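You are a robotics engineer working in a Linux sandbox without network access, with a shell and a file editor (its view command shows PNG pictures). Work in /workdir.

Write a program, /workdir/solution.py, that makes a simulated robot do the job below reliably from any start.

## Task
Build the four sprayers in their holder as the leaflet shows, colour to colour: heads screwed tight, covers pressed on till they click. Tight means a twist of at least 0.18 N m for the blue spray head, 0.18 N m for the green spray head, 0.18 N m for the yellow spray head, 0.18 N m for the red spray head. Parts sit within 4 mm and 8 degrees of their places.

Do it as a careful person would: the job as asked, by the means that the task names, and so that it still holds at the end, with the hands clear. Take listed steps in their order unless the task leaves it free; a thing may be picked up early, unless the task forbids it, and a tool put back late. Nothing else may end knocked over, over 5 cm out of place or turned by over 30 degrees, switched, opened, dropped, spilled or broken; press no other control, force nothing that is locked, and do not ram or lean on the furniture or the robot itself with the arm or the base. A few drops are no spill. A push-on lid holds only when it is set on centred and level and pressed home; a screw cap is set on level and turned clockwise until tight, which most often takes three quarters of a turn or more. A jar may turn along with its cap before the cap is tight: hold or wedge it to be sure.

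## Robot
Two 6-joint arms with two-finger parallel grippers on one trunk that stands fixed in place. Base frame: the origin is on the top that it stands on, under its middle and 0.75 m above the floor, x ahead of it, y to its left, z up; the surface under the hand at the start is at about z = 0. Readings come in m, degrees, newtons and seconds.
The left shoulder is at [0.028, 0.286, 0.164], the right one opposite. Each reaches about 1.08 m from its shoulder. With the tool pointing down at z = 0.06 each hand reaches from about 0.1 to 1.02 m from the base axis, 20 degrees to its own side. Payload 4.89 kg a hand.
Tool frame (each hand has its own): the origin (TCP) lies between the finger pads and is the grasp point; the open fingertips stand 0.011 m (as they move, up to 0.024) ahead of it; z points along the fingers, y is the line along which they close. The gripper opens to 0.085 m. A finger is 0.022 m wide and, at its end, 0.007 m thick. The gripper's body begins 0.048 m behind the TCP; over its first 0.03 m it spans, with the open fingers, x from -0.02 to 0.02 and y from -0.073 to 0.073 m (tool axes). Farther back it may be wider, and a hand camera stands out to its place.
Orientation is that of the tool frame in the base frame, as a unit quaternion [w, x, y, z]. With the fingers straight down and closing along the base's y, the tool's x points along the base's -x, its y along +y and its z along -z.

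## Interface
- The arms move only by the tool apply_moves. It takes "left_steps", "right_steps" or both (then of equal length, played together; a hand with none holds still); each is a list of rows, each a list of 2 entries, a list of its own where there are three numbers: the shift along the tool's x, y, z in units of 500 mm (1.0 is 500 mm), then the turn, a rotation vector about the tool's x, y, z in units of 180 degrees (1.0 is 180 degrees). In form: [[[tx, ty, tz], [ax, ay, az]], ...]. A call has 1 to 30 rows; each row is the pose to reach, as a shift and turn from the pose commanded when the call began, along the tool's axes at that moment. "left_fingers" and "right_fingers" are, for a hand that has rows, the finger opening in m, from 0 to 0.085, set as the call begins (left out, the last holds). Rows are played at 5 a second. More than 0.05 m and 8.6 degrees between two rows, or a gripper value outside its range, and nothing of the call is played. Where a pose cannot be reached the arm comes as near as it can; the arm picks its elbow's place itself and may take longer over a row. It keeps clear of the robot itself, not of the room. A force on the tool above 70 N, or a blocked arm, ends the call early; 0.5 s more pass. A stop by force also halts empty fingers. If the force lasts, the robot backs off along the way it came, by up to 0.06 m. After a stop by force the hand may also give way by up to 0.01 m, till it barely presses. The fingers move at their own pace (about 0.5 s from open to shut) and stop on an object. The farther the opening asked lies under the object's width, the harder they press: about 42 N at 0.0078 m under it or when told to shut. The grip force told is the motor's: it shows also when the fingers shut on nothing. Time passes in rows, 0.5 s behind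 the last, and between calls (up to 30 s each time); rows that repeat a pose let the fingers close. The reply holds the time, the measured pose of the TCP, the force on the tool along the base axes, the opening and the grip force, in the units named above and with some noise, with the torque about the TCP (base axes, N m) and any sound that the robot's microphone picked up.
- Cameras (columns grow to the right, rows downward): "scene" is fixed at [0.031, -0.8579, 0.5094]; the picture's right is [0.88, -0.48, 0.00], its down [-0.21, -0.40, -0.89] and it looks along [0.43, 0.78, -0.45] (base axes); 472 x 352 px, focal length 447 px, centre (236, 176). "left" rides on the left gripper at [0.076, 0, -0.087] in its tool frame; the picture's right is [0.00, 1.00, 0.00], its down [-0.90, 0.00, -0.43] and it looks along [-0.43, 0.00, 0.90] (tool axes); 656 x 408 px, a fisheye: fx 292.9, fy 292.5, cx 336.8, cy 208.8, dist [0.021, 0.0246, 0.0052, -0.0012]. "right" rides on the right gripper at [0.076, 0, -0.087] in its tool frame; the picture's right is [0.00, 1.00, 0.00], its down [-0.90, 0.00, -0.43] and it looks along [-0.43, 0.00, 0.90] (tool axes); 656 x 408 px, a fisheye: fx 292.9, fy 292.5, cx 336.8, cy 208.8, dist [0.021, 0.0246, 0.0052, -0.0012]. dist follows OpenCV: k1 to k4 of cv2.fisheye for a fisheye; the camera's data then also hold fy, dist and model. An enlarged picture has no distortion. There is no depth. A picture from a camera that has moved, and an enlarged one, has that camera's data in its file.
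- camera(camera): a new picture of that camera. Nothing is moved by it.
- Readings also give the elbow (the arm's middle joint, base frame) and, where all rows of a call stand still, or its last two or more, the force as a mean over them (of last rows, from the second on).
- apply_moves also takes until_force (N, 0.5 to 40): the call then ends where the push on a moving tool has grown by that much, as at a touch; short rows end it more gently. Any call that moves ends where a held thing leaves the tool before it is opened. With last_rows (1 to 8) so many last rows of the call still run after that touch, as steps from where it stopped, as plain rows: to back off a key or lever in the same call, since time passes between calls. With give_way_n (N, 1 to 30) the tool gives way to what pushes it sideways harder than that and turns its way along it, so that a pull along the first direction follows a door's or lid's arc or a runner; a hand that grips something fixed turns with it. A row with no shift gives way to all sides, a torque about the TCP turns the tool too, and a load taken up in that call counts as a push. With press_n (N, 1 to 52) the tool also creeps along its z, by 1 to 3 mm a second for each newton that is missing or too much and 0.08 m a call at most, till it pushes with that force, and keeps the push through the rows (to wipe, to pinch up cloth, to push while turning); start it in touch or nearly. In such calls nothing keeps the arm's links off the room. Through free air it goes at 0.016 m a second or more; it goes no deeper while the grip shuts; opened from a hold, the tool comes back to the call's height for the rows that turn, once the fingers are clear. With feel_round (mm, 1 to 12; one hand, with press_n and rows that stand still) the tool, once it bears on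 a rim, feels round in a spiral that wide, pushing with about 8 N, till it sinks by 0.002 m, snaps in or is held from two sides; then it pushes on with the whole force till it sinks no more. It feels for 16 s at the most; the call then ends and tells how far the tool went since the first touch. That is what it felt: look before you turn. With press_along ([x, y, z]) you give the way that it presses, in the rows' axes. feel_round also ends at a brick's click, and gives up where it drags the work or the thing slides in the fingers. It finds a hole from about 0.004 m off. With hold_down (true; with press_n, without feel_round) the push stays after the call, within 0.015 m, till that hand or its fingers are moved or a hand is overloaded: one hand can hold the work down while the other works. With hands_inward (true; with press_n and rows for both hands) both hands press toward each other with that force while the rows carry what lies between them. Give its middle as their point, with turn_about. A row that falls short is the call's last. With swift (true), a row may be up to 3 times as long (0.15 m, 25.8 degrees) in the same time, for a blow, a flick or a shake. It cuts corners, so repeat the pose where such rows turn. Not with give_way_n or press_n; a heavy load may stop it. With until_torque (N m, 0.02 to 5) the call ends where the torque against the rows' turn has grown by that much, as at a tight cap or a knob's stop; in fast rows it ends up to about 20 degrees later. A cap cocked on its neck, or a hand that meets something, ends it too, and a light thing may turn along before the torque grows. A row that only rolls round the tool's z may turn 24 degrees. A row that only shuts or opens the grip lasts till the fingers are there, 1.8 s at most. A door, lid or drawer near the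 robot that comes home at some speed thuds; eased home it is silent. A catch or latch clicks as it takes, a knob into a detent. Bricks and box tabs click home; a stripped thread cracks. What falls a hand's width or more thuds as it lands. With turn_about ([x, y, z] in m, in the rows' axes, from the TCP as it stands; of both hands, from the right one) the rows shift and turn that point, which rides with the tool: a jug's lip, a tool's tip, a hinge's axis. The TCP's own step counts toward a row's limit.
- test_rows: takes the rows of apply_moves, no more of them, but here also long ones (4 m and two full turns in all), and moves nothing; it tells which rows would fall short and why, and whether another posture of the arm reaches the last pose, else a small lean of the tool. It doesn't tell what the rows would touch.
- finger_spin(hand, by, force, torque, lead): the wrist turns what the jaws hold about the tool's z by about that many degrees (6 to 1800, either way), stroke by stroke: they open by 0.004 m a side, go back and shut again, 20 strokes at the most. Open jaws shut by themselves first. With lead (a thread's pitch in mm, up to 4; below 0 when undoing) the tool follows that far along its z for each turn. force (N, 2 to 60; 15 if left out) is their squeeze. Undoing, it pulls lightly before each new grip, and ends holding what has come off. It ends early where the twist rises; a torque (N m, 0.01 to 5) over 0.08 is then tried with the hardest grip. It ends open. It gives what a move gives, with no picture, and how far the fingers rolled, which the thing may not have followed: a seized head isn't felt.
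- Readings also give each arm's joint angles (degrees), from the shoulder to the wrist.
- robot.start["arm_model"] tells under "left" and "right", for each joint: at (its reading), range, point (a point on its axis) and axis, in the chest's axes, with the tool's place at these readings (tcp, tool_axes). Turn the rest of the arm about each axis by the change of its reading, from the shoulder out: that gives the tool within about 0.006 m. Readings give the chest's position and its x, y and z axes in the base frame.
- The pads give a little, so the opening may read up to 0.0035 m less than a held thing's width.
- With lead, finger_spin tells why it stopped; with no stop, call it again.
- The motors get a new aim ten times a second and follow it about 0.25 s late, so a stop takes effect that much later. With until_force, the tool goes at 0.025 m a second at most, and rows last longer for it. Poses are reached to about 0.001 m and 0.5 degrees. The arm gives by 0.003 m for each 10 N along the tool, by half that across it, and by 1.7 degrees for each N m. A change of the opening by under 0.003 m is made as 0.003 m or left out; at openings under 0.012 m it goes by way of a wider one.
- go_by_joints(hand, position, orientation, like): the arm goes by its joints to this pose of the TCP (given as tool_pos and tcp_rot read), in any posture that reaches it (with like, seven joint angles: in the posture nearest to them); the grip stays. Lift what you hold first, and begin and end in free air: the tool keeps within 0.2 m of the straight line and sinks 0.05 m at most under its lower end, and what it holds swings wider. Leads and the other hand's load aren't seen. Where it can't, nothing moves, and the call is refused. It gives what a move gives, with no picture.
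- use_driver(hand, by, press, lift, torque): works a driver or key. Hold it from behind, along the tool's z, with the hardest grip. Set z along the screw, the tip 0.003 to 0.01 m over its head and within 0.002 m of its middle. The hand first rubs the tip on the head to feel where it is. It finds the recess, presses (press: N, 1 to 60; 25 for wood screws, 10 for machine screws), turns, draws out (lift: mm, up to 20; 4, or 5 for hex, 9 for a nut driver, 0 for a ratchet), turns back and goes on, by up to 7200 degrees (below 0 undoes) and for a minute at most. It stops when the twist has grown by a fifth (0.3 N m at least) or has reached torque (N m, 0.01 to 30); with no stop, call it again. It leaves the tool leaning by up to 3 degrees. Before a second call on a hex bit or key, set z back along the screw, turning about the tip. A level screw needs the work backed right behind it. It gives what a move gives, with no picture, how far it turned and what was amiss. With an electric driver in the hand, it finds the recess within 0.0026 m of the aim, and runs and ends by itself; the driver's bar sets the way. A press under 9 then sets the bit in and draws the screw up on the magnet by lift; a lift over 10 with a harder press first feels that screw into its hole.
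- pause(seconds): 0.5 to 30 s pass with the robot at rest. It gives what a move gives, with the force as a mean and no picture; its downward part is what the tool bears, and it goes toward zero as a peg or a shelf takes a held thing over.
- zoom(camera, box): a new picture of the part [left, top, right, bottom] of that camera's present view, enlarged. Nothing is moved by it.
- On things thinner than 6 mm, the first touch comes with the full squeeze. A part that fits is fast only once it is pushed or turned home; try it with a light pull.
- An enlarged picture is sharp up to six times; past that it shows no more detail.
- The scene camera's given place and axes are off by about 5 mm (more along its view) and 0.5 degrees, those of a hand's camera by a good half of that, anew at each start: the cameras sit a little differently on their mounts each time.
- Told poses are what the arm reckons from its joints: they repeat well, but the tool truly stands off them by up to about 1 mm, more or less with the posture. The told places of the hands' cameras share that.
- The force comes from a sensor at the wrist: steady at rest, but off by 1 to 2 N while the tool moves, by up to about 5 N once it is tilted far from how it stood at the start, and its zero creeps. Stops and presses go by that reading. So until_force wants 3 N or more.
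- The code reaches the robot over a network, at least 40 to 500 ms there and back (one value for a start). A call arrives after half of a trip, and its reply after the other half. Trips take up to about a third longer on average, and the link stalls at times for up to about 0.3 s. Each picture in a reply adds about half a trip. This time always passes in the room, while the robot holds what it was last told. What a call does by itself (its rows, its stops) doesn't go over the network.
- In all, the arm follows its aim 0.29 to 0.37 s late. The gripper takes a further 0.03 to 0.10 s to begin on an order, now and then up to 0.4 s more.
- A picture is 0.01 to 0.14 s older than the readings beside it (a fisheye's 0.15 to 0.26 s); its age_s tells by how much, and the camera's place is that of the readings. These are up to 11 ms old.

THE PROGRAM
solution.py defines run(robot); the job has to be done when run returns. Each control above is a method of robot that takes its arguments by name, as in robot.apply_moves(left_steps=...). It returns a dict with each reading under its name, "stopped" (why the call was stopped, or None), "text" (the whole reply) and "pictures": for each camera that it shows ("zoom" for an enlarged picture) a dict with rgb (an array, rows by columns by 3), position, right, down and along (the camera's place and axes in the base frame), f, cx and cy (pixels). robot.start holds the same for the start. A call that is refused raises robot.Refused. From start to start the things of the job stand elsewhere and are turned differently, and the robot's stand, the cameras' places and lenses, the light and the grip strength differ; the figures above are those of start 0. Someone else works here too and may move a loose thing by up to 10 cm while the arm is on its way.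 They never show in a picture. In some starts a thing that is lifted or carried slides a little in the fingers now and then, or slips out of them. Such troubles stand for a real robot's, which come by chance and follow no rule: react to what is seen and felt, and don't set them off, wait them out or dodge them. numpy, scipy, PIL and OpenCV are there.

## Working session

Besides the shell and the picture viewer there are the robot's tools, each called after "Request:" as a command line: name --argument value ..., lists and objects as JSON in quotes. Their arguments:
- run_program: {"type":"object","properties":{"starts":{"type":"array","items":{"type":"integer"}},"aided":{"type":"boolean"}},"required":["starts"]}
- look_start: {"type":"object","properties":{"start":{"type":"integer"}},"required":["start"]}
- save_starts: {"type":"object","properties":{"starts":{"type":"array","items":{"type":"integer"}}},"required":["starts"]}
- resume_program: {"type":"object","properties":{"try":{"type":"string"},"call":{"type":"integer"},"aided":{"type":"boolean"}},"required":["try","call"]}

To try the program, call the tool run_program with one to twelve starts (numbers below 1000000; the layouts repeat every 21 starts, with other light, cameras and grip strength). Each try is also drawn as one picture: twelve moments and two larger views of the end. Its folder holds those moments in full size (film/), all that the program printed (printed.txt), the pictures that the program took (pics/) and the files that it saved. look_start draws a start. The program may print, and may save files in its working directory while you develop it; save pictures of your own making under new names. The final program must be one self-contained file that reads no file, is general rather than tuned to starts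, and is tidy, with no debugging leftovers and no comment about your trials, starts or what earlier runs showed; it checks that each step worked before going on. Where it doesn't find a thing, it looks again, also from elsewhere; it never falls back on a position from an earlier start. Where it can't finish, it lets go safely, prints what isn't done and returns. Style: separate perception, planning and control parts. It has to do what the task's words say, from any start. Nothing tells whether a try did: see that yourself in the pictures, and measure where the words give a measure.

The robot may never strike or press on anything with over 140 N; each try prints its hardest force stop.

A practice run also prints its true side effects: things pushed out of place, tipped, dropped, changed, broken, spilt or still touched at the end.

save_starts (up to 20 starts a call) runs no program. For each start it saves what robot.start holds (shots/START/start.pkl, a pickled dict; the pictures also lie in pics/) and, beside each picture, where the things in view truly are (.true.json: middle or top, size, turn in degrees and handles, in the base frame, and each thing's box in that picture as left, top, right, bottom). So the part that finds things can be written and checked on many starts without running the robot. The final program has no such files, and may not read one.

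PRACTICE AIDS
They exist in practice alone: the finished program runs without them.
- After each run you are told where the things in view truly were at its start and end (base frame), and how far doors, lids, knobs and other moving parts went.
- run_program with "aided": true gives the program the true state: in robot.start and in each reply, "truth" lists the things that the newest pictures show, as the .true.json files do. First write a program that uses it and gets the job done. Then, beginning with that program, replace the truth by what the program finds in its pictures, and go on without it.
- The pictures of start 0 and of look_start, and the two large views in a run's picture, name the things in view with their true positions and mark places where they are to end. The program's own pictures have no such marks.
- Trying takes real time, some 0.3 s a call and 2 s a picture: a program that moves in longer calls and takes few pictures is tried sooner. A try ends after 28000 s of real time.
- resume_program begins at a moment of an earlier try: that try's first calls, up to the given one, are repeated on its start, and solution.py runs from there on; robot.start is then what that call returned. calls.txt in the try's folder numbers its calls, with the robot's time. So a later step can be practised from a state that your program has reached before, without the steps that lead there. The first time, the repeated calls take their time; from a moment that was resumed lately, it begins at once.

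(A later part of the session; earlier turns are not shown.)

```bash
cd /workdir; cat src/j_job.py; cat exp/debug.py
```

```text
class Screwing:
    """Screws the head in an arm's hand tight, from where it rests on the thread.

    The hand presses on the head while it turns, or the head would bind on its gasket well before the thread ends.
    """

    WINDING = 819            # the length of the thread
    BRISK = 780              # the part of that which needs no care
    LEAD = 3.5 * MM / 360    # how far the head sinks for each degree
    PRELOAD = 7.5 * MM       # the hand aims this far below where it is, so that it presses with some 17 N
    TIGHT = 0.4              # N m; well over what is asked, since the reading scatters

    def __init__(self, arm, opening):
        self.arm, self.opening = arm, opening
        self.axis, self.top = shift(*arm.load.pose[:2, 3]), arm.pose[2, 3]
        self.idle, self.turned = arm.reading("ft_torque")[2], 0.0

    @property
    def twist(self):
        return self.arm.reading("ft_torque")[2] - self.idle

    def round_axis(self, angle, pose):
        return self.axis @ turn(Z, angle) @ inverse(self.axis) @ pose

    def at_height(self, height):
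        return shift(z=height - self.arm.aim[2, 3]) @ self.arm.aim

    def press(self):
        self.arm.play(straight(self.arm.aim, self.at_height(self.arm.pose[2, 3] - self.PRELOAD), 3 * MM))

    def ease(self):
        """Takes the push and the twist off the head."""
        unwound = self.round_axis(np.clip(2 * self.twist, 0, 2), self.at_height(self.top - min(self.LEAD * self.turned, HEAD.bears)))
        self.arm.play(straight(self.arm.aim, unwound, 3 * MM))

    def wind(self, angle, step, **options):
        """Turns clockwise. True if the twist ended that early."""
        before = self.at_height(self.arm.pose[2, 3] - self.PRELOAD)
        angles = np.linspace(0, angle, int(np.ceil(angle / step - 1e-6)) + 1)[1:]
        stopped = self.arm.play([shift(z=-self.LEAD * a) @ self.round_axis(-a, before) for a in angles], **options)
        self.turned -= heading(self.arm.aim @ inverse(before))
        return bool(stopped)

    def regrip(self):
        """Lets go, winds the wrist back by half a turn above the head, and takes the head again."""
        self.ease()
        arm, head, low = self.arm, self.arm.load, self.arm.aim
        high, target = shift(z=0.036) @ low, self.round_axis(180, low)
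        arm.load = None
        arm.set_fingers(self.opening)
        arm.move([high, *(self.round_axis(angle, high) for angle in np.linspace(0, 180, 24))])
        arm.feel_to(target)
        if separation(arm.pose, target)[0] > 3 * MM:
            raise Trouble(f"the fingers met something on their way to the {head}")
        arm.set_fingers(0)
        arm.load, arm.grip = head, arm.grip._replace(tool=inverse(head.pose) @ arm.aim)

    def holds(self):
        """Tries the head in small steps. True if it takes a tight head's twist."""
        self.press()
        for _ in range(5):
            self.wind(0.6, 0.6)
            if self.twist > self.TIGHT:
                return True
        return False

    def run(self):
        self.press()
        for _ in range(40):
            room, left = winding_room(self.arm.linkage, self.arm.joints), self.BRISK - self.turned
            if room < 25:
                self.regrip()
                self.press()
            elif self.wind(min(room, left, 165), 8, until_torque=0.3) if left > 10 else self.wind(24, 0.8, until_torque=0.2):
                if self.holds():
                    return self.ease()
        raise Trouble(f"the {self.arm.load} does not get tight")


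class Builder:
    """Puts the sprayers together, step by step as the leaflet shows."""

    CLEAR_HEIGHT = 0.175   # above this, nothing that lies or stands about is in the way
    PATIENCE = 55          # how many times in all a part is taken or tried

    def __init__(self, cell):
        self.cell, self.world = cell, cell.world
        self.colours = list(COLOURS[::-1])   # the sprayers that can still be finished

    def build(self):
        self.cell.survey()
        for _ in range(self.PATIENCE):
            kind = next((kind for kind in STEPS if self.pending(kind)), None)
            if kind is None:
                return
            try:
                self.advance(kind)
            except Trouble as trouble:
                print(f"Setback: {trouble}.")
                if not self.recover():
                    raise Trouble("a part cannot be laid down") from None

    def pending(self, kind):
        return [colour for colour in self.colours if not self.world.fitted(kind, colour)]

    def give_up(self, colours, reason):
        print(f"Leaving the {' and the '.join(colours)} sprayer: {reason}.")
        self.colours = [colour for colour in self.colours if colour not in colours]

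    def seats(self, kind, colour):
        seat = self.world.seat(kind, colour)
        return twins(kind, seat @ turn(Z, Screwing.WINDING) if kind is HEAD else seat)

    def advance(self, kind):
        """Fits one more part of a kind, or else does something that makes that possible."""
        cell, world, linkages = self.cell, self.world, self.cell.linkages
        for part in world.missing:
            if part.last_pose is not None:
                return cell.search(part)
        parts = [(part, colour) for colour in self.pending(kind) for part in world.parts
                 if part.kind is kind and not part.fitted and (kind is TUBE or part.colour == colour)]
        wanted = [(part, colour) for part, colour in parts if part.pose is not None]
        for part, colour in wanted:
            if transfer := plan_transfer(world, linkages, part, self.seats(kind, colour), True):
                return self.carry_out(transfer, colour)
        for part, colour in wanted:
            if transfer := plan_detour(world, linkages, part, self.seats(kind, colour)) or plan_clearing(world, linkages, part):
                return self.carry_out(transfer)
        if wanted and world.shunned:
            return world.shunned.clear()
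        if wanted:
            return self.give_up(self.pending(kind), f"no hand can get at its {kind.name}")
        cell.search_table([part for part, _ in parts])
        if all(part.pose is None for part, _ in parts):
            self.give_up(self.pending(kind), f"its {kind.name} is nowhere to be seen")

    def carry_out(self, transfer, colour=None):
        """Takes a part and fits it onto the sprayer of a colour, or else lays it down."""
        arm, place = self.cell.arm_of(transfer.linkage), transfer.part.pose
        try:
            self.pick(arm, transfer)
            place = transfer.goal
            self.mount(arm, transfer, colour) if colour else self.set_down(arm, transfer)
        except Trouble as trouble:
            if not isinstance(trouble, Mishap):
                self.world.shunned.append((arm.linkage, place @ transfer.grip.tool))
            raise

    def pick(self, arm, transfer):
        """Takes a part as planned, looking again on the way."""
        cell, part, grip = self.cell, transfer.part, transfer.grip
        pose, end = part.pose @ grip.tool, transfer.goal @ grip.tool
        above = shift(*way_out(part, pose)) @ pose
        afar = cell.space(arm, (part,), alone=True).reach(above, pose[:3, 3] - 0.16 * pose[:3, 2] - above[:3, 3],
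                                                          hand_with(transfer.opening), 0.012)
        if afar[2, 3] > above[2, 3] + 0.04 and above[2, 3] < self.CLEAR_HEIGHT:
            cell.travel(arm, afar, transfer.opening, then=[pose, shift(z=0.08) @ end, end])
            self.check_on(arm, part, 58)
            pose = part.pose @ grip.tool
            arm.line(shift(*way_out(part, pose)) @ pose)
        else:
            cell.travel(arm, above, transfer.opening, then=[pose, shift(z=0.08) @ end, end])
        self.check_on(arm, part, 50)
        pose, way = part.pose @ grip.tool, way_out(part, part.pose @ grip.tool)
        if cell.space(arm, (part,)).along(run_of(pose, way), hand_with(transfer.opening), -FAR) < -0.5 * MM:
            raise Mishap(f"the way to the {part} is no longer free")
        arm.line(shift(*way) @ pose)
        arm.feel_to(pose, 5)
        if separation(arm.pose, pose)[0] > 2.5 * MM:
            part.forget()
            raise Trouble(f"the fingers met something on their way to the {part}")
        arm.set_fingers(0)
        if not arm.pinches(grip.width):
            part.forget()
            arm.set_fingers(transfer.opening)
            raise Trouble(f"the fingers did not close on the {part} as they should")
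        arm.load, arm.grip, arm.way_back = part, grip, transfer._replace(goal=part.pose, release=transfer.opening)
        cell.rise(arm, self.CLEAR_HEIGHT)

    def check_on(self, arm, part, field):
        """Makes sure that a part and its neighbours still are where they were seen."""
        self.world.review([self.cell.look(arm, part.centre, field)], part.centre, 0.13)
        if part.pose is None:
            raise Mishap(f"the {part} is no longer where it was")

    def look_at_load(self, arm):
        """Corrects how the part in the hand is held. False if it does not show as it should."""
        part, tool = arm.load, arm.pose
        part.pose = tool @ inverse(arm.grip.tool)
        pose = fit_in_hand(part, tool, self.cell.look(arm, part.corners, 34))
        if pose is not None:
            part.pose, arm.grip = pose, arm.grip._replace(tool=inverse(pose) @ tool)
        return pose is not None

    def let_go(self, arm, pose, opening):
        """Leaves the part in the hand at a pose, and draws the hand up."""
        part, arm.load = arm.load, None
        part.pose = pose
        arm.set_fingers(opening)
        self.cell.rise(arm, max(self.CLEAR_HEIGHT, part.corners[:, 2].max() + 0.035), without=(part,))

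    def set_down(self, arm, transfer):
        """Lays the part in the hand on a free spot."""
        part = arm.load
        self.cell.travel(arm, shift(z=LIFT) @ transfer.goal @ arm.grip.tool)
        sure = self.look_at_load(arm)
        pose = transfer.goal @ arm.grip.tool
        if sure:
            arm.hop(shift(z=0.025) @ pose)
            arm.feel_to(shift(z=6 * MM) @ pose, 3)
        if not sure or arm.pose[2, 3] - pose[2, 3] < 8 * MM:
            arm.feel_to(shift(z=-6 * MM) @ pose, 3, 2 * MM)
        sure &= abs(arm.pose[2, 3] - pose[2, 3]) < 5 * MM
        self.let_go(arm, transfer.goal, transfer.release)
        if not sure:
            part.forget()

    def aim(self, arm, goal, colour):
        """Looks at the part in the hand and at what it goes onto. Returns its seat as those pictures have it."""
        cell, part, kind = self.cell, arm.load, arm.load.kind
        above = shift(z=kind.rise) @ goal @ arm.grip.tool
        aside = shift(*-0.07 * unit(above[:3, 0] * [1, 1, 0]) + 0.02 * Z) @ above
        way = np.array([above, between(above, aside, 0.5), aside])
        if kind in (BOTTLE, TUBE) or cell.space(arm, alone=True).along(way, arm.hand) < 5 * MM:
            aside = above
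        cell.travel(arm, aside, then=[goal @ arm.grip.tool])
        if not self.look_at_load(arm):
            raise Mishap(f"the {part} is not held as it was taken")
        if kind not in (HEAD, COVER):
            return goal
        base = self.world.fitted(TUBE if kind is HEAD else HEAD, colour)
        view = cell.look(arm, carry(base.pose, marked_point(base.kind)), 30)
        if self.world.refit(base, [view], ON_SEAT, (4, 2, 1)) is False and kind is HEAD:
            base.forget()
            raise Trouble(f"the {base} is not in its place")
        if kind is COVER:
            return nearest_twin(COVER, self.world.seat(COVER, colour), goal)
        return shift(*base.pose[:2, 3] - goal[:2, 3]) @ goal

    def lower(self, arm, seat, rings):
        """Lowers the part in the hand onto its seat, trying round it where it catches. True if it got there."""
        part, kind = arm.load, arm.load.kind
        slack = 7 * MM if kind is COVER else kind.bears + min((kind.entry - kind.bears) / 2, 0.012)
        for offset in probes(kind, arm.aim, rings):
            poses = [pose @ arm.grip.tool for pose in way_in(kind, seat, offset)]
            arm.hop(poses[0])
            if not arm.feel(poses[1:]):
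                break
            if part.pose[2, 3] - seat[2, 3] < slack and (kind is not COVER or self.click(arm)):
                return True
        arm.line(shift(z=seat[2, 3] + kind.rise - part.pose[2, 3]) @ arm.aim)
        return False

    def click(self, arm):
        """Presses the cover in the hand down. True if it clicks."""
        for force in 26, 34:
            arm.feel_to(shift(z=-0.025) @ arm.aim, force, MM)
            if "snap" in self.cell.link.sounds or "click" in self.cell.link.sounds:
                return True
        return False

    def mount(self, arm, transfer, colour):
        """Fits the part in the hand onto the sprayer of a colour, and checks that it is there."""
        part, kind = arm.load, arm.load.kind
        self.cell.link.sounds = ""
        for rings in 1, 2, 3:
            seat = self.aim(arm, transfer.goal, colour)
            if self.lower(arm, seat, rings):
                break
        else:
            raise Trouble(f"the {part} does not go onto its seat")
        part.fitted, part.colour = True, colour
        if kind is HEAD:
            seat = self.screw(arm, seat, transfer.release)
        self.let_go(arm, seat, transfer.release)
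        seen = self.world.refit(part, [self.cell.look(arm, part.corners)], ON_SEAT, (4, 2, 1))
        if not kind.bears:
            distance, part.pose = misfit(kind, part.pose, seat)[0], seat
            if seen is False or distance > 4 * MM:
                part.forget()
                raise Trouble(f"the {part} does not sit as it should")

    def screw(self, arm, start, opening):
        """Screws the head in the hand tight and returns its pose. One that is on its thread is never lifted again."""
        head, screwing = arm.load, Screwing(arm, opening)
        try:
            screwing.run()
        except Trouble as trouble:
            self.give_up([head.colour], trouble)
            arm.load, head.fitted = head, False
        return start @ turn(Z, -screwing.turned)

    def recover(self):
        """Brings both hands, empty, up into free air. True if that worked."""
        cell = self.cell
        for arm in cell.arms:
            for attempt in range(4):
                try:
                    cell.rise(arm, self.CLEAR_HEIGHT + 0.03)
                    if arm.load:
                        release = attempt < 2 and plan_release(self.world, cell.linkages, arm.linkage, arm.load, arm.grip)
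                        self.set_down(arm, release or arm.way_back)
                    break
                except Trouble as trouble:
                    print(f"While clearing the {arm.side} hand: {trouble}.")
        return not any(arm.load for arm in cell.arms)


def run(robot):
    builder = Builder(Cell(robot))
    try:
        builder.build()
    except Trouble as trouble:
        print(f"Stopped: {trouble}.")
    builder.recover()
    undone = [f"{colour} {kind.name}" for kind in STEPS for colour in COLOURS if not builder.world.fitted(kind, colour)]
    print("Not fitted: " + ", ".join(undone) + "." if undone else "All four sprayers are built.")
# ---- development hooks (not part of the program)
import pickle as _pk, time as _tm, traceback as _tb
_LOG=open('log.txt','w');_S={'n':0,'cell':None,'truth':{},'views':[]}
def _log(*a): print(*a,file=_LOG,flush=True)
def _f(v,k=1000,d=1): return '['+' '.join('%.*f'%(d,x*k) for x in np.ravel(v))+']'
_call=Link.call
class _Cut(BaseException): pass
def _c(self,control,**kw):
    if _S['n']>globals().get('MAXCALLS',1100) or _tm.process_time()>globals().get('MAXCPU',600): raise _Cut()
    r=_call(self,control,**kw);_S['n']+=1;_S['fresh']=r.get('truth',[])
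    if control!='zoom':
        s='left' if 'left_steps' in kw else 'right' if 'right_steps' in kw else _S.get('side','left');_S['side']=s;R=self.readings
        q=Rotation.from_quat(np.roll(R[s+'_tcp_rot'],-1)).as_matrix()
        _log('  #%d t%.0f'%(_S['n'],R['time_s']),s[0],len(kw.get(s+'_steps',[])),' '.join('%s=%.3g'%(k.split('_')[-1],v) for k,v in kw.items() if 'steps' not in k),_f(R[s+'_tool_pos']),'yaw %.1f'%np.degrees(np.arctan2(-q[0,1],q[1,1])),'F',_f(R[s+'_force'],1),'Tz %.2f'%R[s+'_ft_torque'][2],'w %.1f %.0f'%(R[s+'_gripper_width']*1000,R[s+'_grasp_force']),'q %.0f'%R[s+'_joint angles'][6],(r['stopped'] or '').split(';')[0].replace('stopped in ','').replace('the force on the tool changed by as much as was asked','touch')[:120],r.get('heard',''),' '.join('NOTE '+l[:200] for l in r['text'].split('\n') if not l.startswith(('left','right','chest','time_s','stopped','heard','truth','head pan','stops so far'))))
    else: _log('  #%d zoom'%_S['n'],kw['camera'])
    return r
Link.call=_c
_mv=Arm.move
def _m(self,poses,fingers=None):
    _mv(self,poses,fingers);d,a=separation(self.pose,poses[-1])
    if d>0.0018 or a>1: _log('     off by',_f(self.pose[:3,3]-poses[-1][:3,3]),'%.1f deg'%a)
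Arm.move=_m
def _true(thing,pose):
    c=carry(pose,thing.kind.shape.centre)
    x=[t for t in _S.get('fresh',[]) if t['name'].split()[-1]==thing.kind.name.split()[-1] and (thing.kind is TUBE or t['name'].startswith(thing.colour))]
    if not x: return ''
    t=min(x,key=lambda t:np.linalg.norm(c-t['centre']))
    return 'ERR %s yaw %.1f tilt %.1f/%d'%(_f(c-t['centre']),wrapped(heading(pose)-t['yaw'],thing.kind.period) if thing.kind.period else 0,angle_between(pose[:3,2],Z),t['tilt'])
_fit=fit;_S['quiet']=0
def fit(thing,pose,views,others,pivot,spread,reaches):
    r=_fit(thing,pose,views,others,pivot,spread,reaches)
    if not _S['quiet']:
        m=shift(*marked_point(thing.kind));d=inverse(pivot)@r.pose@inverse(pose)@pivot
        _log('     fit',thing,'%d/%d'%(r.agreed.sum(),r.expected.sum()),'moved',_f(d[:3,3]),_f(rotation_vector(d),1),_true(thing,r.pose))
        _S['fits'].append((_S['n'],thing.kind.name,thing.colour,pose,r.pose,pivot,spread,reaches,[(o.kind.name,o.colour,o.pose) for o in others if o is not thing and o.pose is not None]))
    return r
_S['fits']=[]
_det=World.detect
def _d(self,views,wanted):
    _S['quiet']+=1;wanted=list(wanted);_det(self,views,wanted);_S['quiet']-=1
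    _log('   detect',len(views),'views:',', '.join('%s %s'%(t,'MISSING' if t.pose is None else _f(t.centre,d=0)+' t%.0f'%angle_between(t.pose[:3,2],Z)) for t in wanted))
World.detect=_d
_look=Cell.look
def _l(self,arm,points,field=40):
    v=_look(self,arm,points,field)
    _S['views'].append((_S['n'],arm.side,v.told,v.focal,v.middle,np.concatenate([a.spheres for a in self.arms]).astype(np.float32),cv2.imencode('.png',v.rgb[:,:,::-1])[1] if _KEEP else None,arm.pose))
    return v
_KEEP=False
Cell.look=_l
def _state(b):
    w=b.world;return dict(n=_S['n'],scene=w.fixtures[-1].pose[:3,3],wall=w.wall,things=[(t.pose,t.colour,t.fitted,t.last_pose) for t in (w.holder,w.rack,w.stand,w.leaflet,*w.parts)],lens=[(a.lens.correction,a.lens.table) for a in b.cell.arms])
_S['states']=[]
def _dump(): _pk.dump({k:_S[k] for k in('states','fits','views')},open('debug.pkl','wb'))
_adv=Builder.advance
def _a(self,kind):
    _S['states'].append(_state(self));_log('== advance',kind.name,self.pending(kind),'after call',_S['n'],'cpu %.0f'%_tm.process_time())
    try: return _adv(self,kind)
    except Trouble as t: _log('!! TROUBLE',t);raise
Builder.advance=_a
_pick=Builder.pick
def _p(self,arm,T):
    _log('-- pick',T.part,_f(T.part.centre,d=0),T.linkage.side,'cost %.1f slant %.0f w %.0f open %.0f release %.0f'%(T.cost,slant_of(T.part.pose@T.grip.tool),T.grip.width*1000,T.opening*1000,T.release*1000),'to',_f(T.goal[:3,3]))
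    return _pick(self,arm,T)
Builder.pick=_p
_screw=Builder.screw
def _sc(self,arm,start,opening):
    p=_screw(self,arm,start,opening);_log('-- screwed',arm.load,'heading %.1f'%heading(p),'Tz %.2f'%arm.reading('ft_torque')[2]);return p
Builder.screw=_sc
_low=Builder.lower
def _lo(self,arm,seat,rings):
    n=_S['n'];part=arm.load;ok=_low(self,arm,seat,rings)
    _log('-- lowered',part,ok,'calls',_S['n']-n,'at',_f(part.pose[:3,3]-seat[:3,3]),'seat',_f(seat[:3,3]-self.world.seat(part.kind,min(COLOURS,key=lambda c:np.linalg.norm((self.world.seat(RING,c)-seat)[:2,3])))[:3,3]));return ok
Builder.lower=_lo
_fih=fit_in_hand
def fit_in_hand(part,tool,view):
    p0=part.pose;p=_fih(part,tool,view);pv=tool@shift(z=0.018)
    if p is not None: d=inverse(pv)@p@inverse(p0)@pv;_log('     inhand',part,_f(d[:3,3]),_f(rotation_vector(d),1),'close %.2f'%closeness(part,p,view))
    return p
_gu=Builder.give_up
def _g(self,colours,reason): _log('!! GIVE UP',colours,reason);_gu(self,colours,reason)
Builder.give_up=_g
_run=run
def run(robot):
    if 'STATE' in globals():
        st=_pk.loads(STATE);_S['n']=st['n']
        robot.start['pictures']['scene']={'position':st['scene']}
        def sv(self):
            w=self.world;w.wall=st['wall'];self.unseen=[]
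            for t,x in zip((w.holder,w.rack,w.stand,w.leaflet,*w.parts),st['things']): t.pose,t.colour,t.fitted,t.last_pose=x
            for a,x in zip(self.arms,st['lens']): a.lens.correction,a.lens.table=x
        Cell.survey=sv
    try: _run(robot)
    except _Cut: _log('!! CUT');print('CUT')
    except Exception: _log(_tb.format_exc());print(_tb.format_exc()[-700:])
    finally: _dump();print('calls',_S['n'],'cpu %.0f'%_tm.process_time())
```

```bash
cd /workdir; for s in 0 4 5 6 8 10 11 12; do echo "start $s"; grep -E "^!!" runs/033_start$s/log.txt | cut -c1-150 | sort | uniq -c | sort -rn | head -6; done; cat fr.py; cat rv.py; cat pl.py
```

```text
start 0
      2 !! TROUBLE the green spray head has slipped
      1 !! TROUBLE the yellow spray head has slipped
start 4
      2 !! TROUBLE the right arm finds no free way
      1 !! TROUBLE the way to the red pump cover is no longer free
start 5
      1 !! TROUBLE the green neck ring has slipped
      1 !! GIVE UP ['green'] its neck ring is nowhere to be seen
start 6
      2 !! TROUBLE the blue bottle is no longer where it was
      1 !! TROUBLE the dip tube has slipped
      1 !! GIVE UP ['blue'] its dip tube is nowhere to be seen
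start 8
      1 !! TROUBLE the way to the green spray head is no longer free
      1 !! TROUBLE the left arm did not arrive: it fell short
      1 !! TROUBLE the fingers met something on their way to the green spray head
start 10
      1 !! TROUBLE the yellow pump cover does not go onto its seat
      1 !! TROUBLE the green neck ring is no longer where it was
      1 !! TROUBLE the blue bottle does not go onto its seat
start 11
start 12
# replay of recorded fits
from rv import *
import re
def records(name):
    r=Run(name);lines=[l for l in open(r.dir+'/log.txt') if l.startswith('     fit')]
    assert len(lines)==len(r.d['fits'])
    for l,(n,kind,colour,p0,p1,pivot,spread,reaches,others) in zip(lines,r.d['fits']):
        m=re.search(r'ERR \[(\S+) (\S+) (\S+)\] yaw (\S+) tilt (\S+)/(\S+)',l);k=KINDS[kind]
        true=None if not m else carry(p1,k.shape.centre)-np.array(m.groups()[:3],float)/1000
        a,b=map(int,re.search(r'(\d+)/(\d+) moved',l).groups())
        yield dict(run=r,n=n,thing=Thing(k,colour,p0),p0=p0,p1=p1,pivot=pivot,spread=spread,reaches=reaches,others=[Thing(KINDS[a_],b_,c_) for a_,b_,c_ in others],true=true,old=(a,b),tilt=m and float(m.group(6)),line=l.strip())
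RUNS=['033_start%d'%i for i in (0,4,5,6,8,10,11)]
from dev import *
KINDS={k.name:k for k in (HOLDER,RACK,STAND,LEAFLET,*STEPS)}
class Run:
    def __init__(s,name):
        s.dir='/workdir/runs/'+name;s.d=pickle.load(open(s.dir+'/debug.pkl','rb'));s.meta={v[0]:v for v in s.d['views']}
        s.lens={};s.files=dict(zip(s.meta,sorted(glob.glob(s.dir+'/pics/*_zoom.png'),key=lambda p:int(os.path.basename(p).split('_')[0]))))
        for side,(c,t) in zip(('right','left','scene'),s.d['states'][0]['lens']):
            s.lens[side]=Lens();s.lens[side].correction,s.lens[side].table=c,t
    def view(s,n):
        _,side,told,focal,middle,spheres,_,tool=s.meta[n]
        rgb=cv2.imread(s.files[n])[:,:,::-1]
        v=View(dict(rgb=rgb,f=focal[0],fy=focal[1],cx=middle[0],cy=middle[1],position=told[:3,3],right=told[:3,0],down=told[:3,1],along=told[:3,2]),s.lens[side],spheres.astype(float));v.tool=tool;v.n=n
        return v
    def state(s,n): return [x for x in s.d['states'] if x['n']<=n][-1]
    def world(s,n):
        w=World();st=s.state(n);w.wall=st['wall']
        for t,x in zip((w.holder,w.rack,w.stand,w.leaflet,*w.parts),st['things']): t.pose,t.colour,t.fitted,t.last_seen=x[:4]
        return w
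from rv import *
from tools import start
from multiprocessing import Pool
def one(i):
    w,_=world_of(i);st=start(i);L=[Linkage(s,st) for s in('right','left')];out=[f'== {i}']
    w.fixtures=[Box(shift(*l.column[:2],0.02),np.array([0.078,0.078,0.02]),0.078) for l in L]
    for kind in STEPS:
        row=[]
        for c in COLOURS[::-1]:
            p=[p for p in w.parts if p.kind is kind and not p.fitted and p.colour in(c,'')][0];seat=w.seat(kind,c)
            if p.pose is None: row.append('MISSING');p.pose=seat;p.fitted=True;p.colour=c;continue
            seats=twins(kind,seat@turn(Z,819) if kind is HEAD else seat)
            for n in range(5):
                t=time.process_time();T=plan_transfer(w,L,p,seats,True);tag=''
                if T is None: T=plan_detour(w,L,p,seats);tag='DOWN'
                if T is None: T=plan_clearing(w,L,p);tag='CLEAR'
                if T is None: row.append(f'NONE({p.centre.round(2)})');break
                row.append(f'{tag}{T.linkage.side[0]} {T.cost:.1f} s{slant_of(T.part.pose@T.grip.tool):.0f} +{(T.opening-T.grip.width)*1000:.0f} ({time.process_time()-t:.1f}s)')
                T.part.pose=T.goal
                if not tag: break
            p.pose=seat;p.fitted=True;p.colour=c
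        out.append('  '+kind.name[-5:]+' '+' | '.join(row))
    return '\n'.join(out)
if __name__=='__main__':
    with Pool(2) as p:
        for r in p.imap(one,[int(a) for a in sys.argv[1:]] or SETS): print(r,flush=True)
```

```bash
cd /workdir; ls runs/033_start5 | head -20; grep -n -B12 -A22 "has slipped" runs/033_start5/log.txt | cut -c1-170 | head -60
```

```text
calls.txt
debug.pkl
film
film.png
log.txt
pics
printed.txt
solution.py
186-  #124 t284 l 19 fingers=0.0614 [256.1 -268.0 185.2] yaw -20.8 F [0.1 0.6 -0.1] Tz 0.01 w 62.2 0 q 42   
187-  #125 zoom left
188-     fit green neck ring 153/153 moved [0.1 -0.6 -0.0] [0.0 0.0 1.0] ERR [-0.3 -0.2 -0.5] yaw 0.0 tilt 0.0/0
189-     fit dip tube 19/19 moved [-1.3 -0.1 -0.0] [0.0 0.0 -1.3] ERR [-1.0 -0.4 0.5] yaw 0.0 tilt 0.0/1
190-  #126 t287 l 4  [256.8 -268.5 47.1] yaw -20.1 F [0.0 0.3 -0.3] Tz 0.02 w 61.4 0 q 43   
191-  #127 zoom left
192-     fit green neck ring 159/159 moved [0.2 0.4 0.0] [0.0 0.0 0.6] ERR [-0.1 0.1 -0.5] yaw 0.0 tilt 0.0/0
193-  #128 t288 l 1  [257.2 -267.4 47.7] yaw -19.2 F [0.0 0.9 -0.1] Tz 0.00 w 62.2 0 q 44   
194-  #129 t290 l 5 force=5 [257.0 -268.0 25.5] yaw -19.2 F [-0.1 0.6 0.1] Tz 0.02 w 62.2 0 q 44   
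195-  #130 t292 l 1 fingers=0 [257.2 -268.0 25.4] yaw -19.2 F [0.3 1.4 -0.1] Tz 0.00 w 41.4 38 q 44   
196-  #131 t294 l 6  [257.2 -267.8 203.8] yaw -19.2 F [0.3 0.8 -0.6] Tz 0.00 w 41.4 38 q 44   
197-  #132 t295 l 9  [337.9 -179.0 219.4] yaw -12.1 F [-0.2 0.4 0.4] Tz 0.01 w 0.0 26 q 41 row 4 (left hand): the held thing left the tool thud 
198:!! TROUBLE the green neck ring has slipped
199-  #133 t296 l 1  [338.1 -178.8 229.3] yaw -12.1 F [-0.2 0.5 -0.3] Tz -0.01 w 0.0 26 q 41  thud, thud 
200-== advance neck ring ['green', 'blue'] after call 133 cpu 50
201-  #134 t299 l 12  [498.6 163.8 380.8] yaw 26.2 F [-0.5 0.6 -0.3] Tz -0.01 w 0.0 26 q 41   
202-  #135 t304 r 19  [311.4 -195.8 340.3] yaw 29.8 F [-0.1 0.8 0.3] Tz 0.00 w 85.1 0 q -12   
203-     off by [-0.4 -1.8 0.3] 0.3 deg
204-  #136 zoom right
205-  #137 t307 r 6  [437.6 -331.1 340.4] yaw 0.2 F [-0.4 0.4 0.4] Tz -0.01 w 85.1 0 q -7   
206-     off by [-0.2 -2.1 0.4] 0.3 deg
207-  #138 zoom right
208-     fit yellow pump cover 245/246 moved [-0.1 0.1 -0.0] [-0.0 -0.0 -0.3] 
209-   detect 2 views: green neck ring MISSING
210-  #139 t310 r 10  [350.1 0.4 339.9] yaw 29.9 F [0.1 0.0 -0.1] Tz 0.00 w 85.1 0 q 10   
211-  #140 zoom right
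212-     fit yellow pump cover 365/365 moved [0.0 0.1 -0.0] [-0.0 -0.0 0.2] 
213-   detect 3 views: green neck ring MISSING
214-  #141 t313 r 7  [518.4 -168.5 340.1] yaw 60.0 F [-0.2 1.5 -0.5] Tz 0.00 w 85.1 0 q -46   
215-  #142 zoom right
216-     fit yellow pump cover 365/365 moved [0.0 0.0 -0.0] [-0.0 -0.0 0.0] 
217-   detect 4 views: green neck ring MISSING
218-  #143 t316 r 6  [490.1 -110.2 380.3] yaw 90.2 F [-0.5 0.3 0.5] Tz -0.02 w 85.1 0 q -69   
219-  #144 zoom right
220-  #145 zoom right
```

View /workdir/runs/033_start5/film.png

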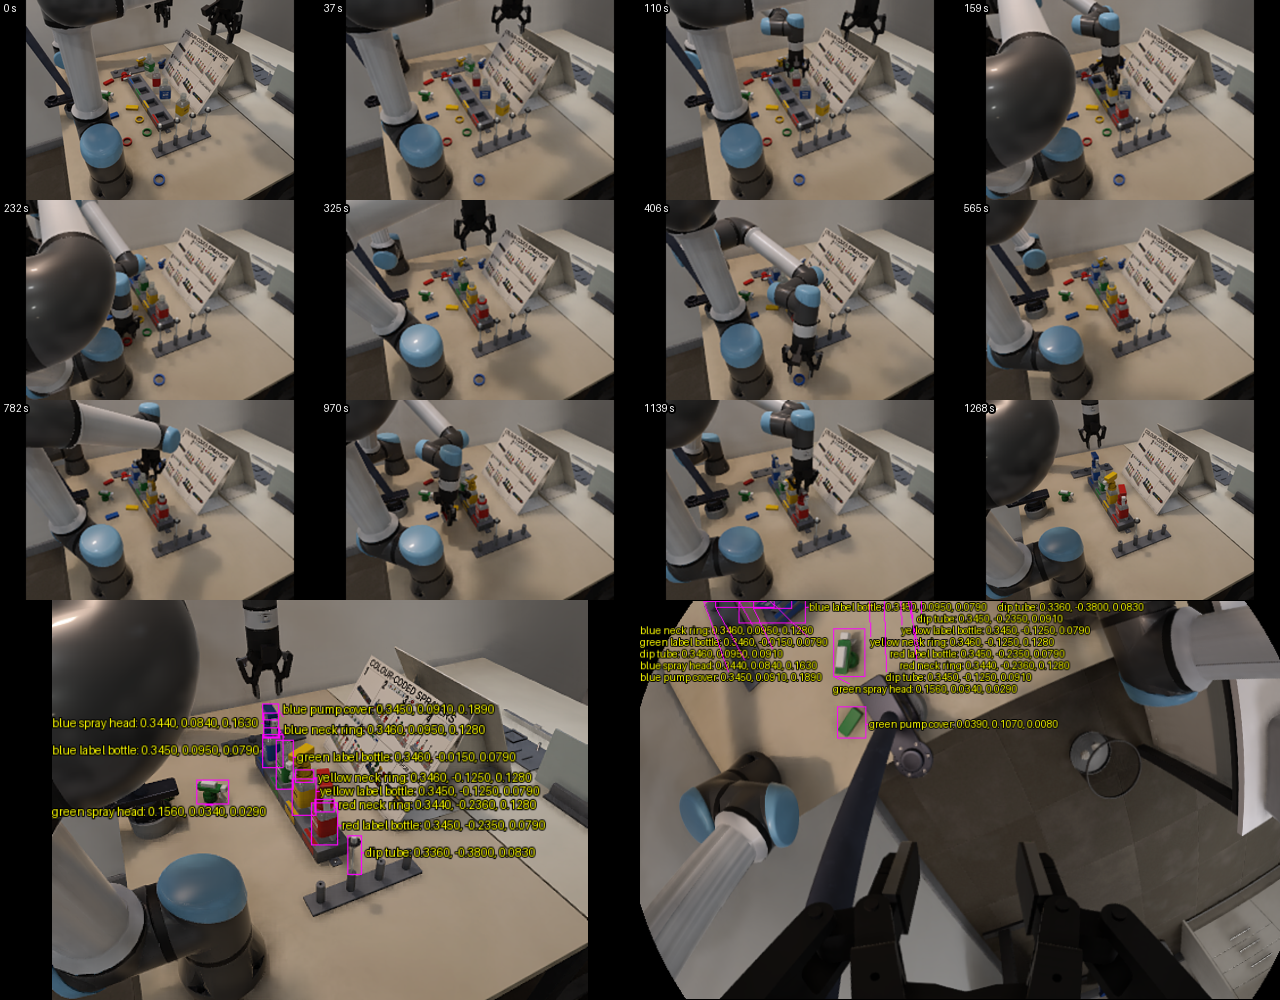

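```bash
cd /workdir; cat exp/ylib.py | head -60; ls runs | tail -12; for r in $(ls runs | tail -2); do echo $r; cat runs/$r/printed.txt | cut -c1-110 | head -70; done
```

```text
class SX(XP):
    def __init__(s,robot,side,ax):
        XP.__init__(s,robot,side);s.ax=shift(*ax);s.tot=0.0;s.y=s.yaw()
    def rot(s,a,p): return s.ax@turn(Z,-a)@inverse(s.ax)@p
    def lev(s,pre): return shift(z=s.pose()[2,3]-pre*MM-s.C[2,3])@s.C
    def note(s,tag,r=None,count=True,exp=0):
        d=(s.y-s.yaw()-exp+180)%360-180+exp;s.y=s.yaw()
        if count: s.tot+=d
        s.P('%-10s %6.1f z %.1f Fz %4.1f Tz %5.2f w %.1f'%(tag,s.tot,s.g('tool_pos')[2]*1000,s.g('force')[2],s.g('ft_torque')[2],s.g('gripper_width')*1000),((r or {}).get('stopped') or '')[:60],(r or {}).get('heard',''))
    def wind(s,a,step,pre,tag,still=0,first=0,**kw):
        b=s.C if pre is None else s.lev(pre);n=max(int(np.ceil(abs(a)/step-1e-6)),1)
        rows=[b]*first+[shift(z=-t*6*MM/630)@s.rot(t,b) for t in np.linspace(0,a,n+1)[1:]]
        s.note(tag,s.go(rows+rows[-1:]*still,**kw),exp=a)
    def regrip(s):
        low=s.lev(0);s.go([low]);s.go([low],0.044);high=shift(z=0.036)@low
        s.go([high]+[s.rot(-a,high) for a in np.linspace(0,90,13)]);s.go([s.rot(-a,high) for a in np.linspace(90,180,13)])
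        s.line(s.rot(-180,low),0.0045);s.go([s.C],0.0);s.note('regrip',count=False)
    def room(s): return 168-s.g('joint angles')[6]*(1 if s.side=='right' else -1)
033_start0
033_start10
033_start11
033_start12
033_start4
033_start5
033_start6
033_start8
034_start4
035_start8
036_start8
038_start4
036_start8
038_start4
```

```bash
cd /workdir; cat sc.py | head -30; awk '/-- lowered red spray head/{f=1} f{print} /-- screwed/{if(f)exit}' runs/033_start4/log.txt | cut -c1-140 | head -60
```

```text
import sys,re
for run in sys.argv[1:]:
    L=open(f'runs/{run}/log.txt').read().split('\n');on=False;prev=''
    for l in L:
        if l.startswith('-- lowered') and 'head True' in l:
            on=True;out=[];y0=float(re.search(r'yaw (\S+)',prev).group(1));tot=0;name=run+' '+l.split()[2];op=False;continue
        if l.startswith('  #') and 'yaw' in l: prev=l
        if on and l.startswith(('-- screwed','!!')): on=False;print(name,' '.join(out),'END %.0f'%tot,l.split('heading')[-1]);continue
        if not on: continue
        m=re.match(r'\s+#(\d+) t\d+ \w (\d+) (.*?)\[(\S+) (\S+) (\S+)\] yaw (\S+) F \[(\S+) (\S+) (\S+)\] Tz (\S+) w (\S+) \S+ q \S+(.*)',l)
        if not m: continue
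        n,rows,opt,x,y,z,yaw,fx,fy,fz,tz,w,rest=m.groups();yaw=float(yaw)
        if float(w)>30:
            if not op: out.append('|')
            op=True;y0=yaw;continue
        op=False
        d=(y0-yaw+20)%360-20;tot+=d;y0=yaw
        if 'torque' in opt: out.append('%.0f(%.1f,%.0f)'%(tot,float(z)-190,float(fz))+('S' if 'torque grew' in rest else 'L' if 'LIMIT' in rest or 'limit' in rest else ''))
-- lowered red spray head True calls 2 at [0.0 0.0 6.3] seat [-0.2 1.1 0.0]
  #249 t509 r 3  [346.6 -183.4 196.7] yaw 8.9 F [-2.2 -0.9 18.2] Tz 0.01 w 24.8 33 q 9   
  #250 t514 r 20 torque=0.3 [345.2 -183.4 195.2] yaw -149.4 F [-1.1 -2.2 20.7] Tz 0.02 w 24.8 33 q 168   
  #251 t515 r 3  [344.4 -182.6 195.6] yaw -149.4 F [0.3 -2.2 0.7] Tz 0.02 w 24.8 32 q 168   
  #252 t516 r 1 fingers=0.044 [345.0 -182.1 195.4] yaw -149.4 F [-0.1 0.1 -0.6] Tz 0.01 w 44.0 0 q 168   
  #253 t522 r 23  [345.8 -183.6 230.8] yaw 14.8 F [-0.3 0.2 -0.7] Tz -0.01 w 44.0 0 q 4   
  #254 t523 r 2  [345.9 -183.7 231.2] yaw 30.2 F [-0.7 0.3 -0.5] Tz 0.02 w 44.0 0 q -12   
  #255 t525 r 8 force=4 [346.1 -182.8 195.4] yaw 30.1 F [0.1 0.3 -0.5] Tz 0.01 w 44.0 0 q -11   
  #256 t526 r 1 fingers=0 [345.6 -183.3 195.7] yaw 30.5 F [-0.3 0.2 -0.3] Tz 0.01 w 24.8 33 q -12   
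  #257 t528 r 3  [346.5 -183.1 195.5] yaw 30.5 F [-1.6 -1.0 17.1] Tz 0.01 w 24.8 33 q -12   
  #258 t533 r 21 torque=0.3 [345.8 -183.7 194.2] yaw -134.6 F [-2.4 -5.0 21.7] Tz 0.04 w 24.8 33 q 153   
  #259 t534 r 3  [345.3 -183.3 194.4] yaw -134.7 F [0.3 -2.7 2.5] Tz 0.00 w 24.8 33 q 153   
  #260 t536 r 1 fingers=0.044 [345.3 -183.4 194.4] yaw -134.7 F [0.0 -0.1 -0.6] Tz 0.00 w 44.0 0 q 153   
  #261 t541 r 23  [345.9 -183.2 229.6] yaw 29.8 F [-0.3 0.4 -0.8] Tz -0.02 w 44.0 0 q -11   
  #262 t542 r 2  [346.0 -183.1 229.6] yaw 45.6 F [0.2 0.1 -0.3] Tz 0.00 w 44.0 0 q -27   
  #263 t544 r 8 force=4 [346.1 -182.8 193.7] yaw 45.5 F [0.0 0.6 -0.2] Tz 0.02 w 44.0 0 q -27   
  #264 t546 r 1 fingers=0 [346.2 -182.8 194.2] yaw 45.5 F [-0.4 0.2 1.1] Tz 0.02 w 24.8 33 q -27   
  #265 t547 r 3  [347.0 -182.8 194.3] yaw 45.5 F [-2.5 -1.5 18.6] Tz 0.04 w 24.8 32 q -27   
  #266 t552 r 21 torque=0.3 [345.9 -183.5 192.8] yaw -119.3 F [-1.8 -5.4 20.7] Tz 0.04 w 24.8 33 q 138   
  #267 t554 r 4 torque=0.3 [345.5 -183.0 192.7] yaw -149.6 F [-1.6 -4.6 18.6] Tz 0.02 w 24.8 33 q 168   
  #268 t555 r 3  [345.0 -183.1 192.9] yaw -149.6 F [0.1 -2.1 2.5] Tz 0.00 w 24.8 33 q 169   
  #269 t557 r 1 fingers=0.044 [345.1 -183.1 192.8] yaw -149.6 F [0.0 0.2 -0.8] Tz -0.01 w 44.0 0 q 169   
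  #270 t562 r 23  [345.9 -183.2 228.0] yaw 14.8 F [-0.3 0.3 -0.6] Tz 0.00 w 44.0 0 q 4   
  #271 t563 r 2  [346.0 -183.2 227.9] yaw 30.4 F [-0.5 0.5 -0.6] Tz -0.01 w 44.0 0 q -12   
  #272 t565 r 8 force=4 [346.3 -183.2 191.9] yaw 30.3 F [-0.5 0.1 -0.4] Tz 0.01 w 44.0 0 q -12   
  #273 t567 r 1 fingers=0 [346.3 -183.3 192.4] yaw 30.3 F [0.1 -0.3 1.4] Tz 0.00 w 24.8 33 q -12   
  #274 t568 r 3  [346.5 -183.0 192.2] yaw 30.3 F [-0.2 -1.4 15.5] Tz 0.00 w 24.8 32 q -12   
  #275 t570 r 21 torque=0.3 [346.5 -183.7 192.1] yaw 2.6 F [-0.1 0.2 0.5] Tz 0.04 w 24.8 33 q 16 row 6 (right hand): LIMIT
  #276 t571 r 3  [347.5 -183.8 192.0] yaw 2.6 F [-1.7 -0.6 20.2] Tz 0.02 w 24.8 32 q 16
  #277 t572 r 1  [347.8 -183.8 191.9] yaw 2.1 F [-0.9 -1.3 19.0] Tz 0.02 w 24.8 32 q 16
  #278 t573 r 1  [347.2 -184.1 192.0] yaw 1.4 F [-2.1 -0.5 16.4] Tz 0.04 w 24.8 33 q 17
  #279 t574 r 1  [347.7 -183.7 192.0] yaw 0.8 F [-0.8 -1.5 18.9] Tz 0.02 w 24.8 33 q 18
  #280 t575 r 1  [347.7 -184.0 191.9] yaw 0.3 F [1.2 -0.3 13.0] Tz 0.04 w 24.8 33 q 18
  #281 t576 r 1  [348.0 -183.6 192.0] yaw -0.2 F [-0.7 -1.1 12.1] Tz 0.02 w 24.8 33 q 19
  #282 t580 r 19 torque=0.3 [344.3 -183.5 189.0] yaw -149.7 F [-0.6 -5.0 16.1] Tz 0.04 w 24.8 33 q 168
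  #283 t582 r 3  [343.4 -183.1 191.1] yaw -149.7 F [0.3 -2.5 -0.7] Tz 0.04 w 24.8 33 q 169
  #284 t583 r 1 fingers=0.044 [343.1 -182.5 191.9] yaw -149.7 F [-0.1 0.0 -0.6] Tz -0.01 w 44.0 0 q 168
  #285 t588 r 23  [346.6 -183.6 227.3] yaw 14.8 F [-0.1 0.2 -0.5] Tz 0.00 w 44.0 0 q 4
  #286 t589 r 2  [347.2 -182.7 227.3] yaw 30.3 F [-0.2 0.2 -0.5] Tz 0.00 w 44.0 0 q -12
  #287 t592 r 8 force=4 [347.2 -182.7 191.6] yaw 30.3 F [0.1 0.5 0.1] Tz 0.00 w 44.0 0 q -12
  #288 t594 r 1 fingers=0 [346.8 -183.7 191.7] yaw 30.3 F [0.1 0.3 1.7] Tz 0.01 w 24.8 33 q -12
  #289 t595 r 3  [346.9 -183.2 189.5] yaw 30.3 F [0.3 -0.8 11.6] Tz 0.00 w 24.8 33 q -12
  #290 t598 r 11 torque=0.3 [346.4 -185.2 188.2] yaw -50.8 F [1.8 -3.1 16.9] Tz 0.06 w 24.8 33 q 69
  #291 t604 r 30 torque=0.2 [345.4 -185.3 188.0] yaw -74.8 F [0.9 -3.5 16.6] Tz 0.03 w 24.8 32 q 93
  #292 t606 r 30 torque=0.2 [345.5 -185.3 189.8] yaw -77.2 F [-1.7 -1.0 6.2] Tz 0.02 w 24.8 32 q 96 row 6 (right hand): the torque grew by t
  #293 t607 r 3  [346.3 -185.7 187.8] yaw -77.1 F [-3.3 -3.2 21.1] Tz 0.07 w 24.8 33 q 95
  #294 t608 r 1  [346.2 -185.6 187.8] yaw -77.3 F [-2.3 -3.8 23.1] Tz 0.17 w 24.8 33 q 96
  #295 t609 r 1  [346.2 -185.7 187.8] yaw -77.9 F [-3.4 -5.3 27.3] Tz 0.28 w 24.8 33 q 96
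  #296 t610 r 1  [346.3 -185.7 187.8] yaw -78.2 F [-2.3 -5.1 25.0] Tz 0.38 w 24.8 33 q 96
  #297 t611 r 1  [346.3 -185.7 187.8] yaw -78.6 F [-2.3 -4.5 25.3] Tz 0.41 w 24.8 32 q 97
  #298 t612 r 1  [346.3 -185.7 187.8] yaw -79.3 F [-3.3 -4.6 28.3] Tz 0.62 w 24.8 33 q 98
  #299 t614 r 4  [345.9 -185.7 190.7] yaw -79.1 F [0.6 -0.3 2.4] Tz 0.03 w 24.8 32 q 97
-- screwed red spray head heading -80.3 Tz 0.03
```

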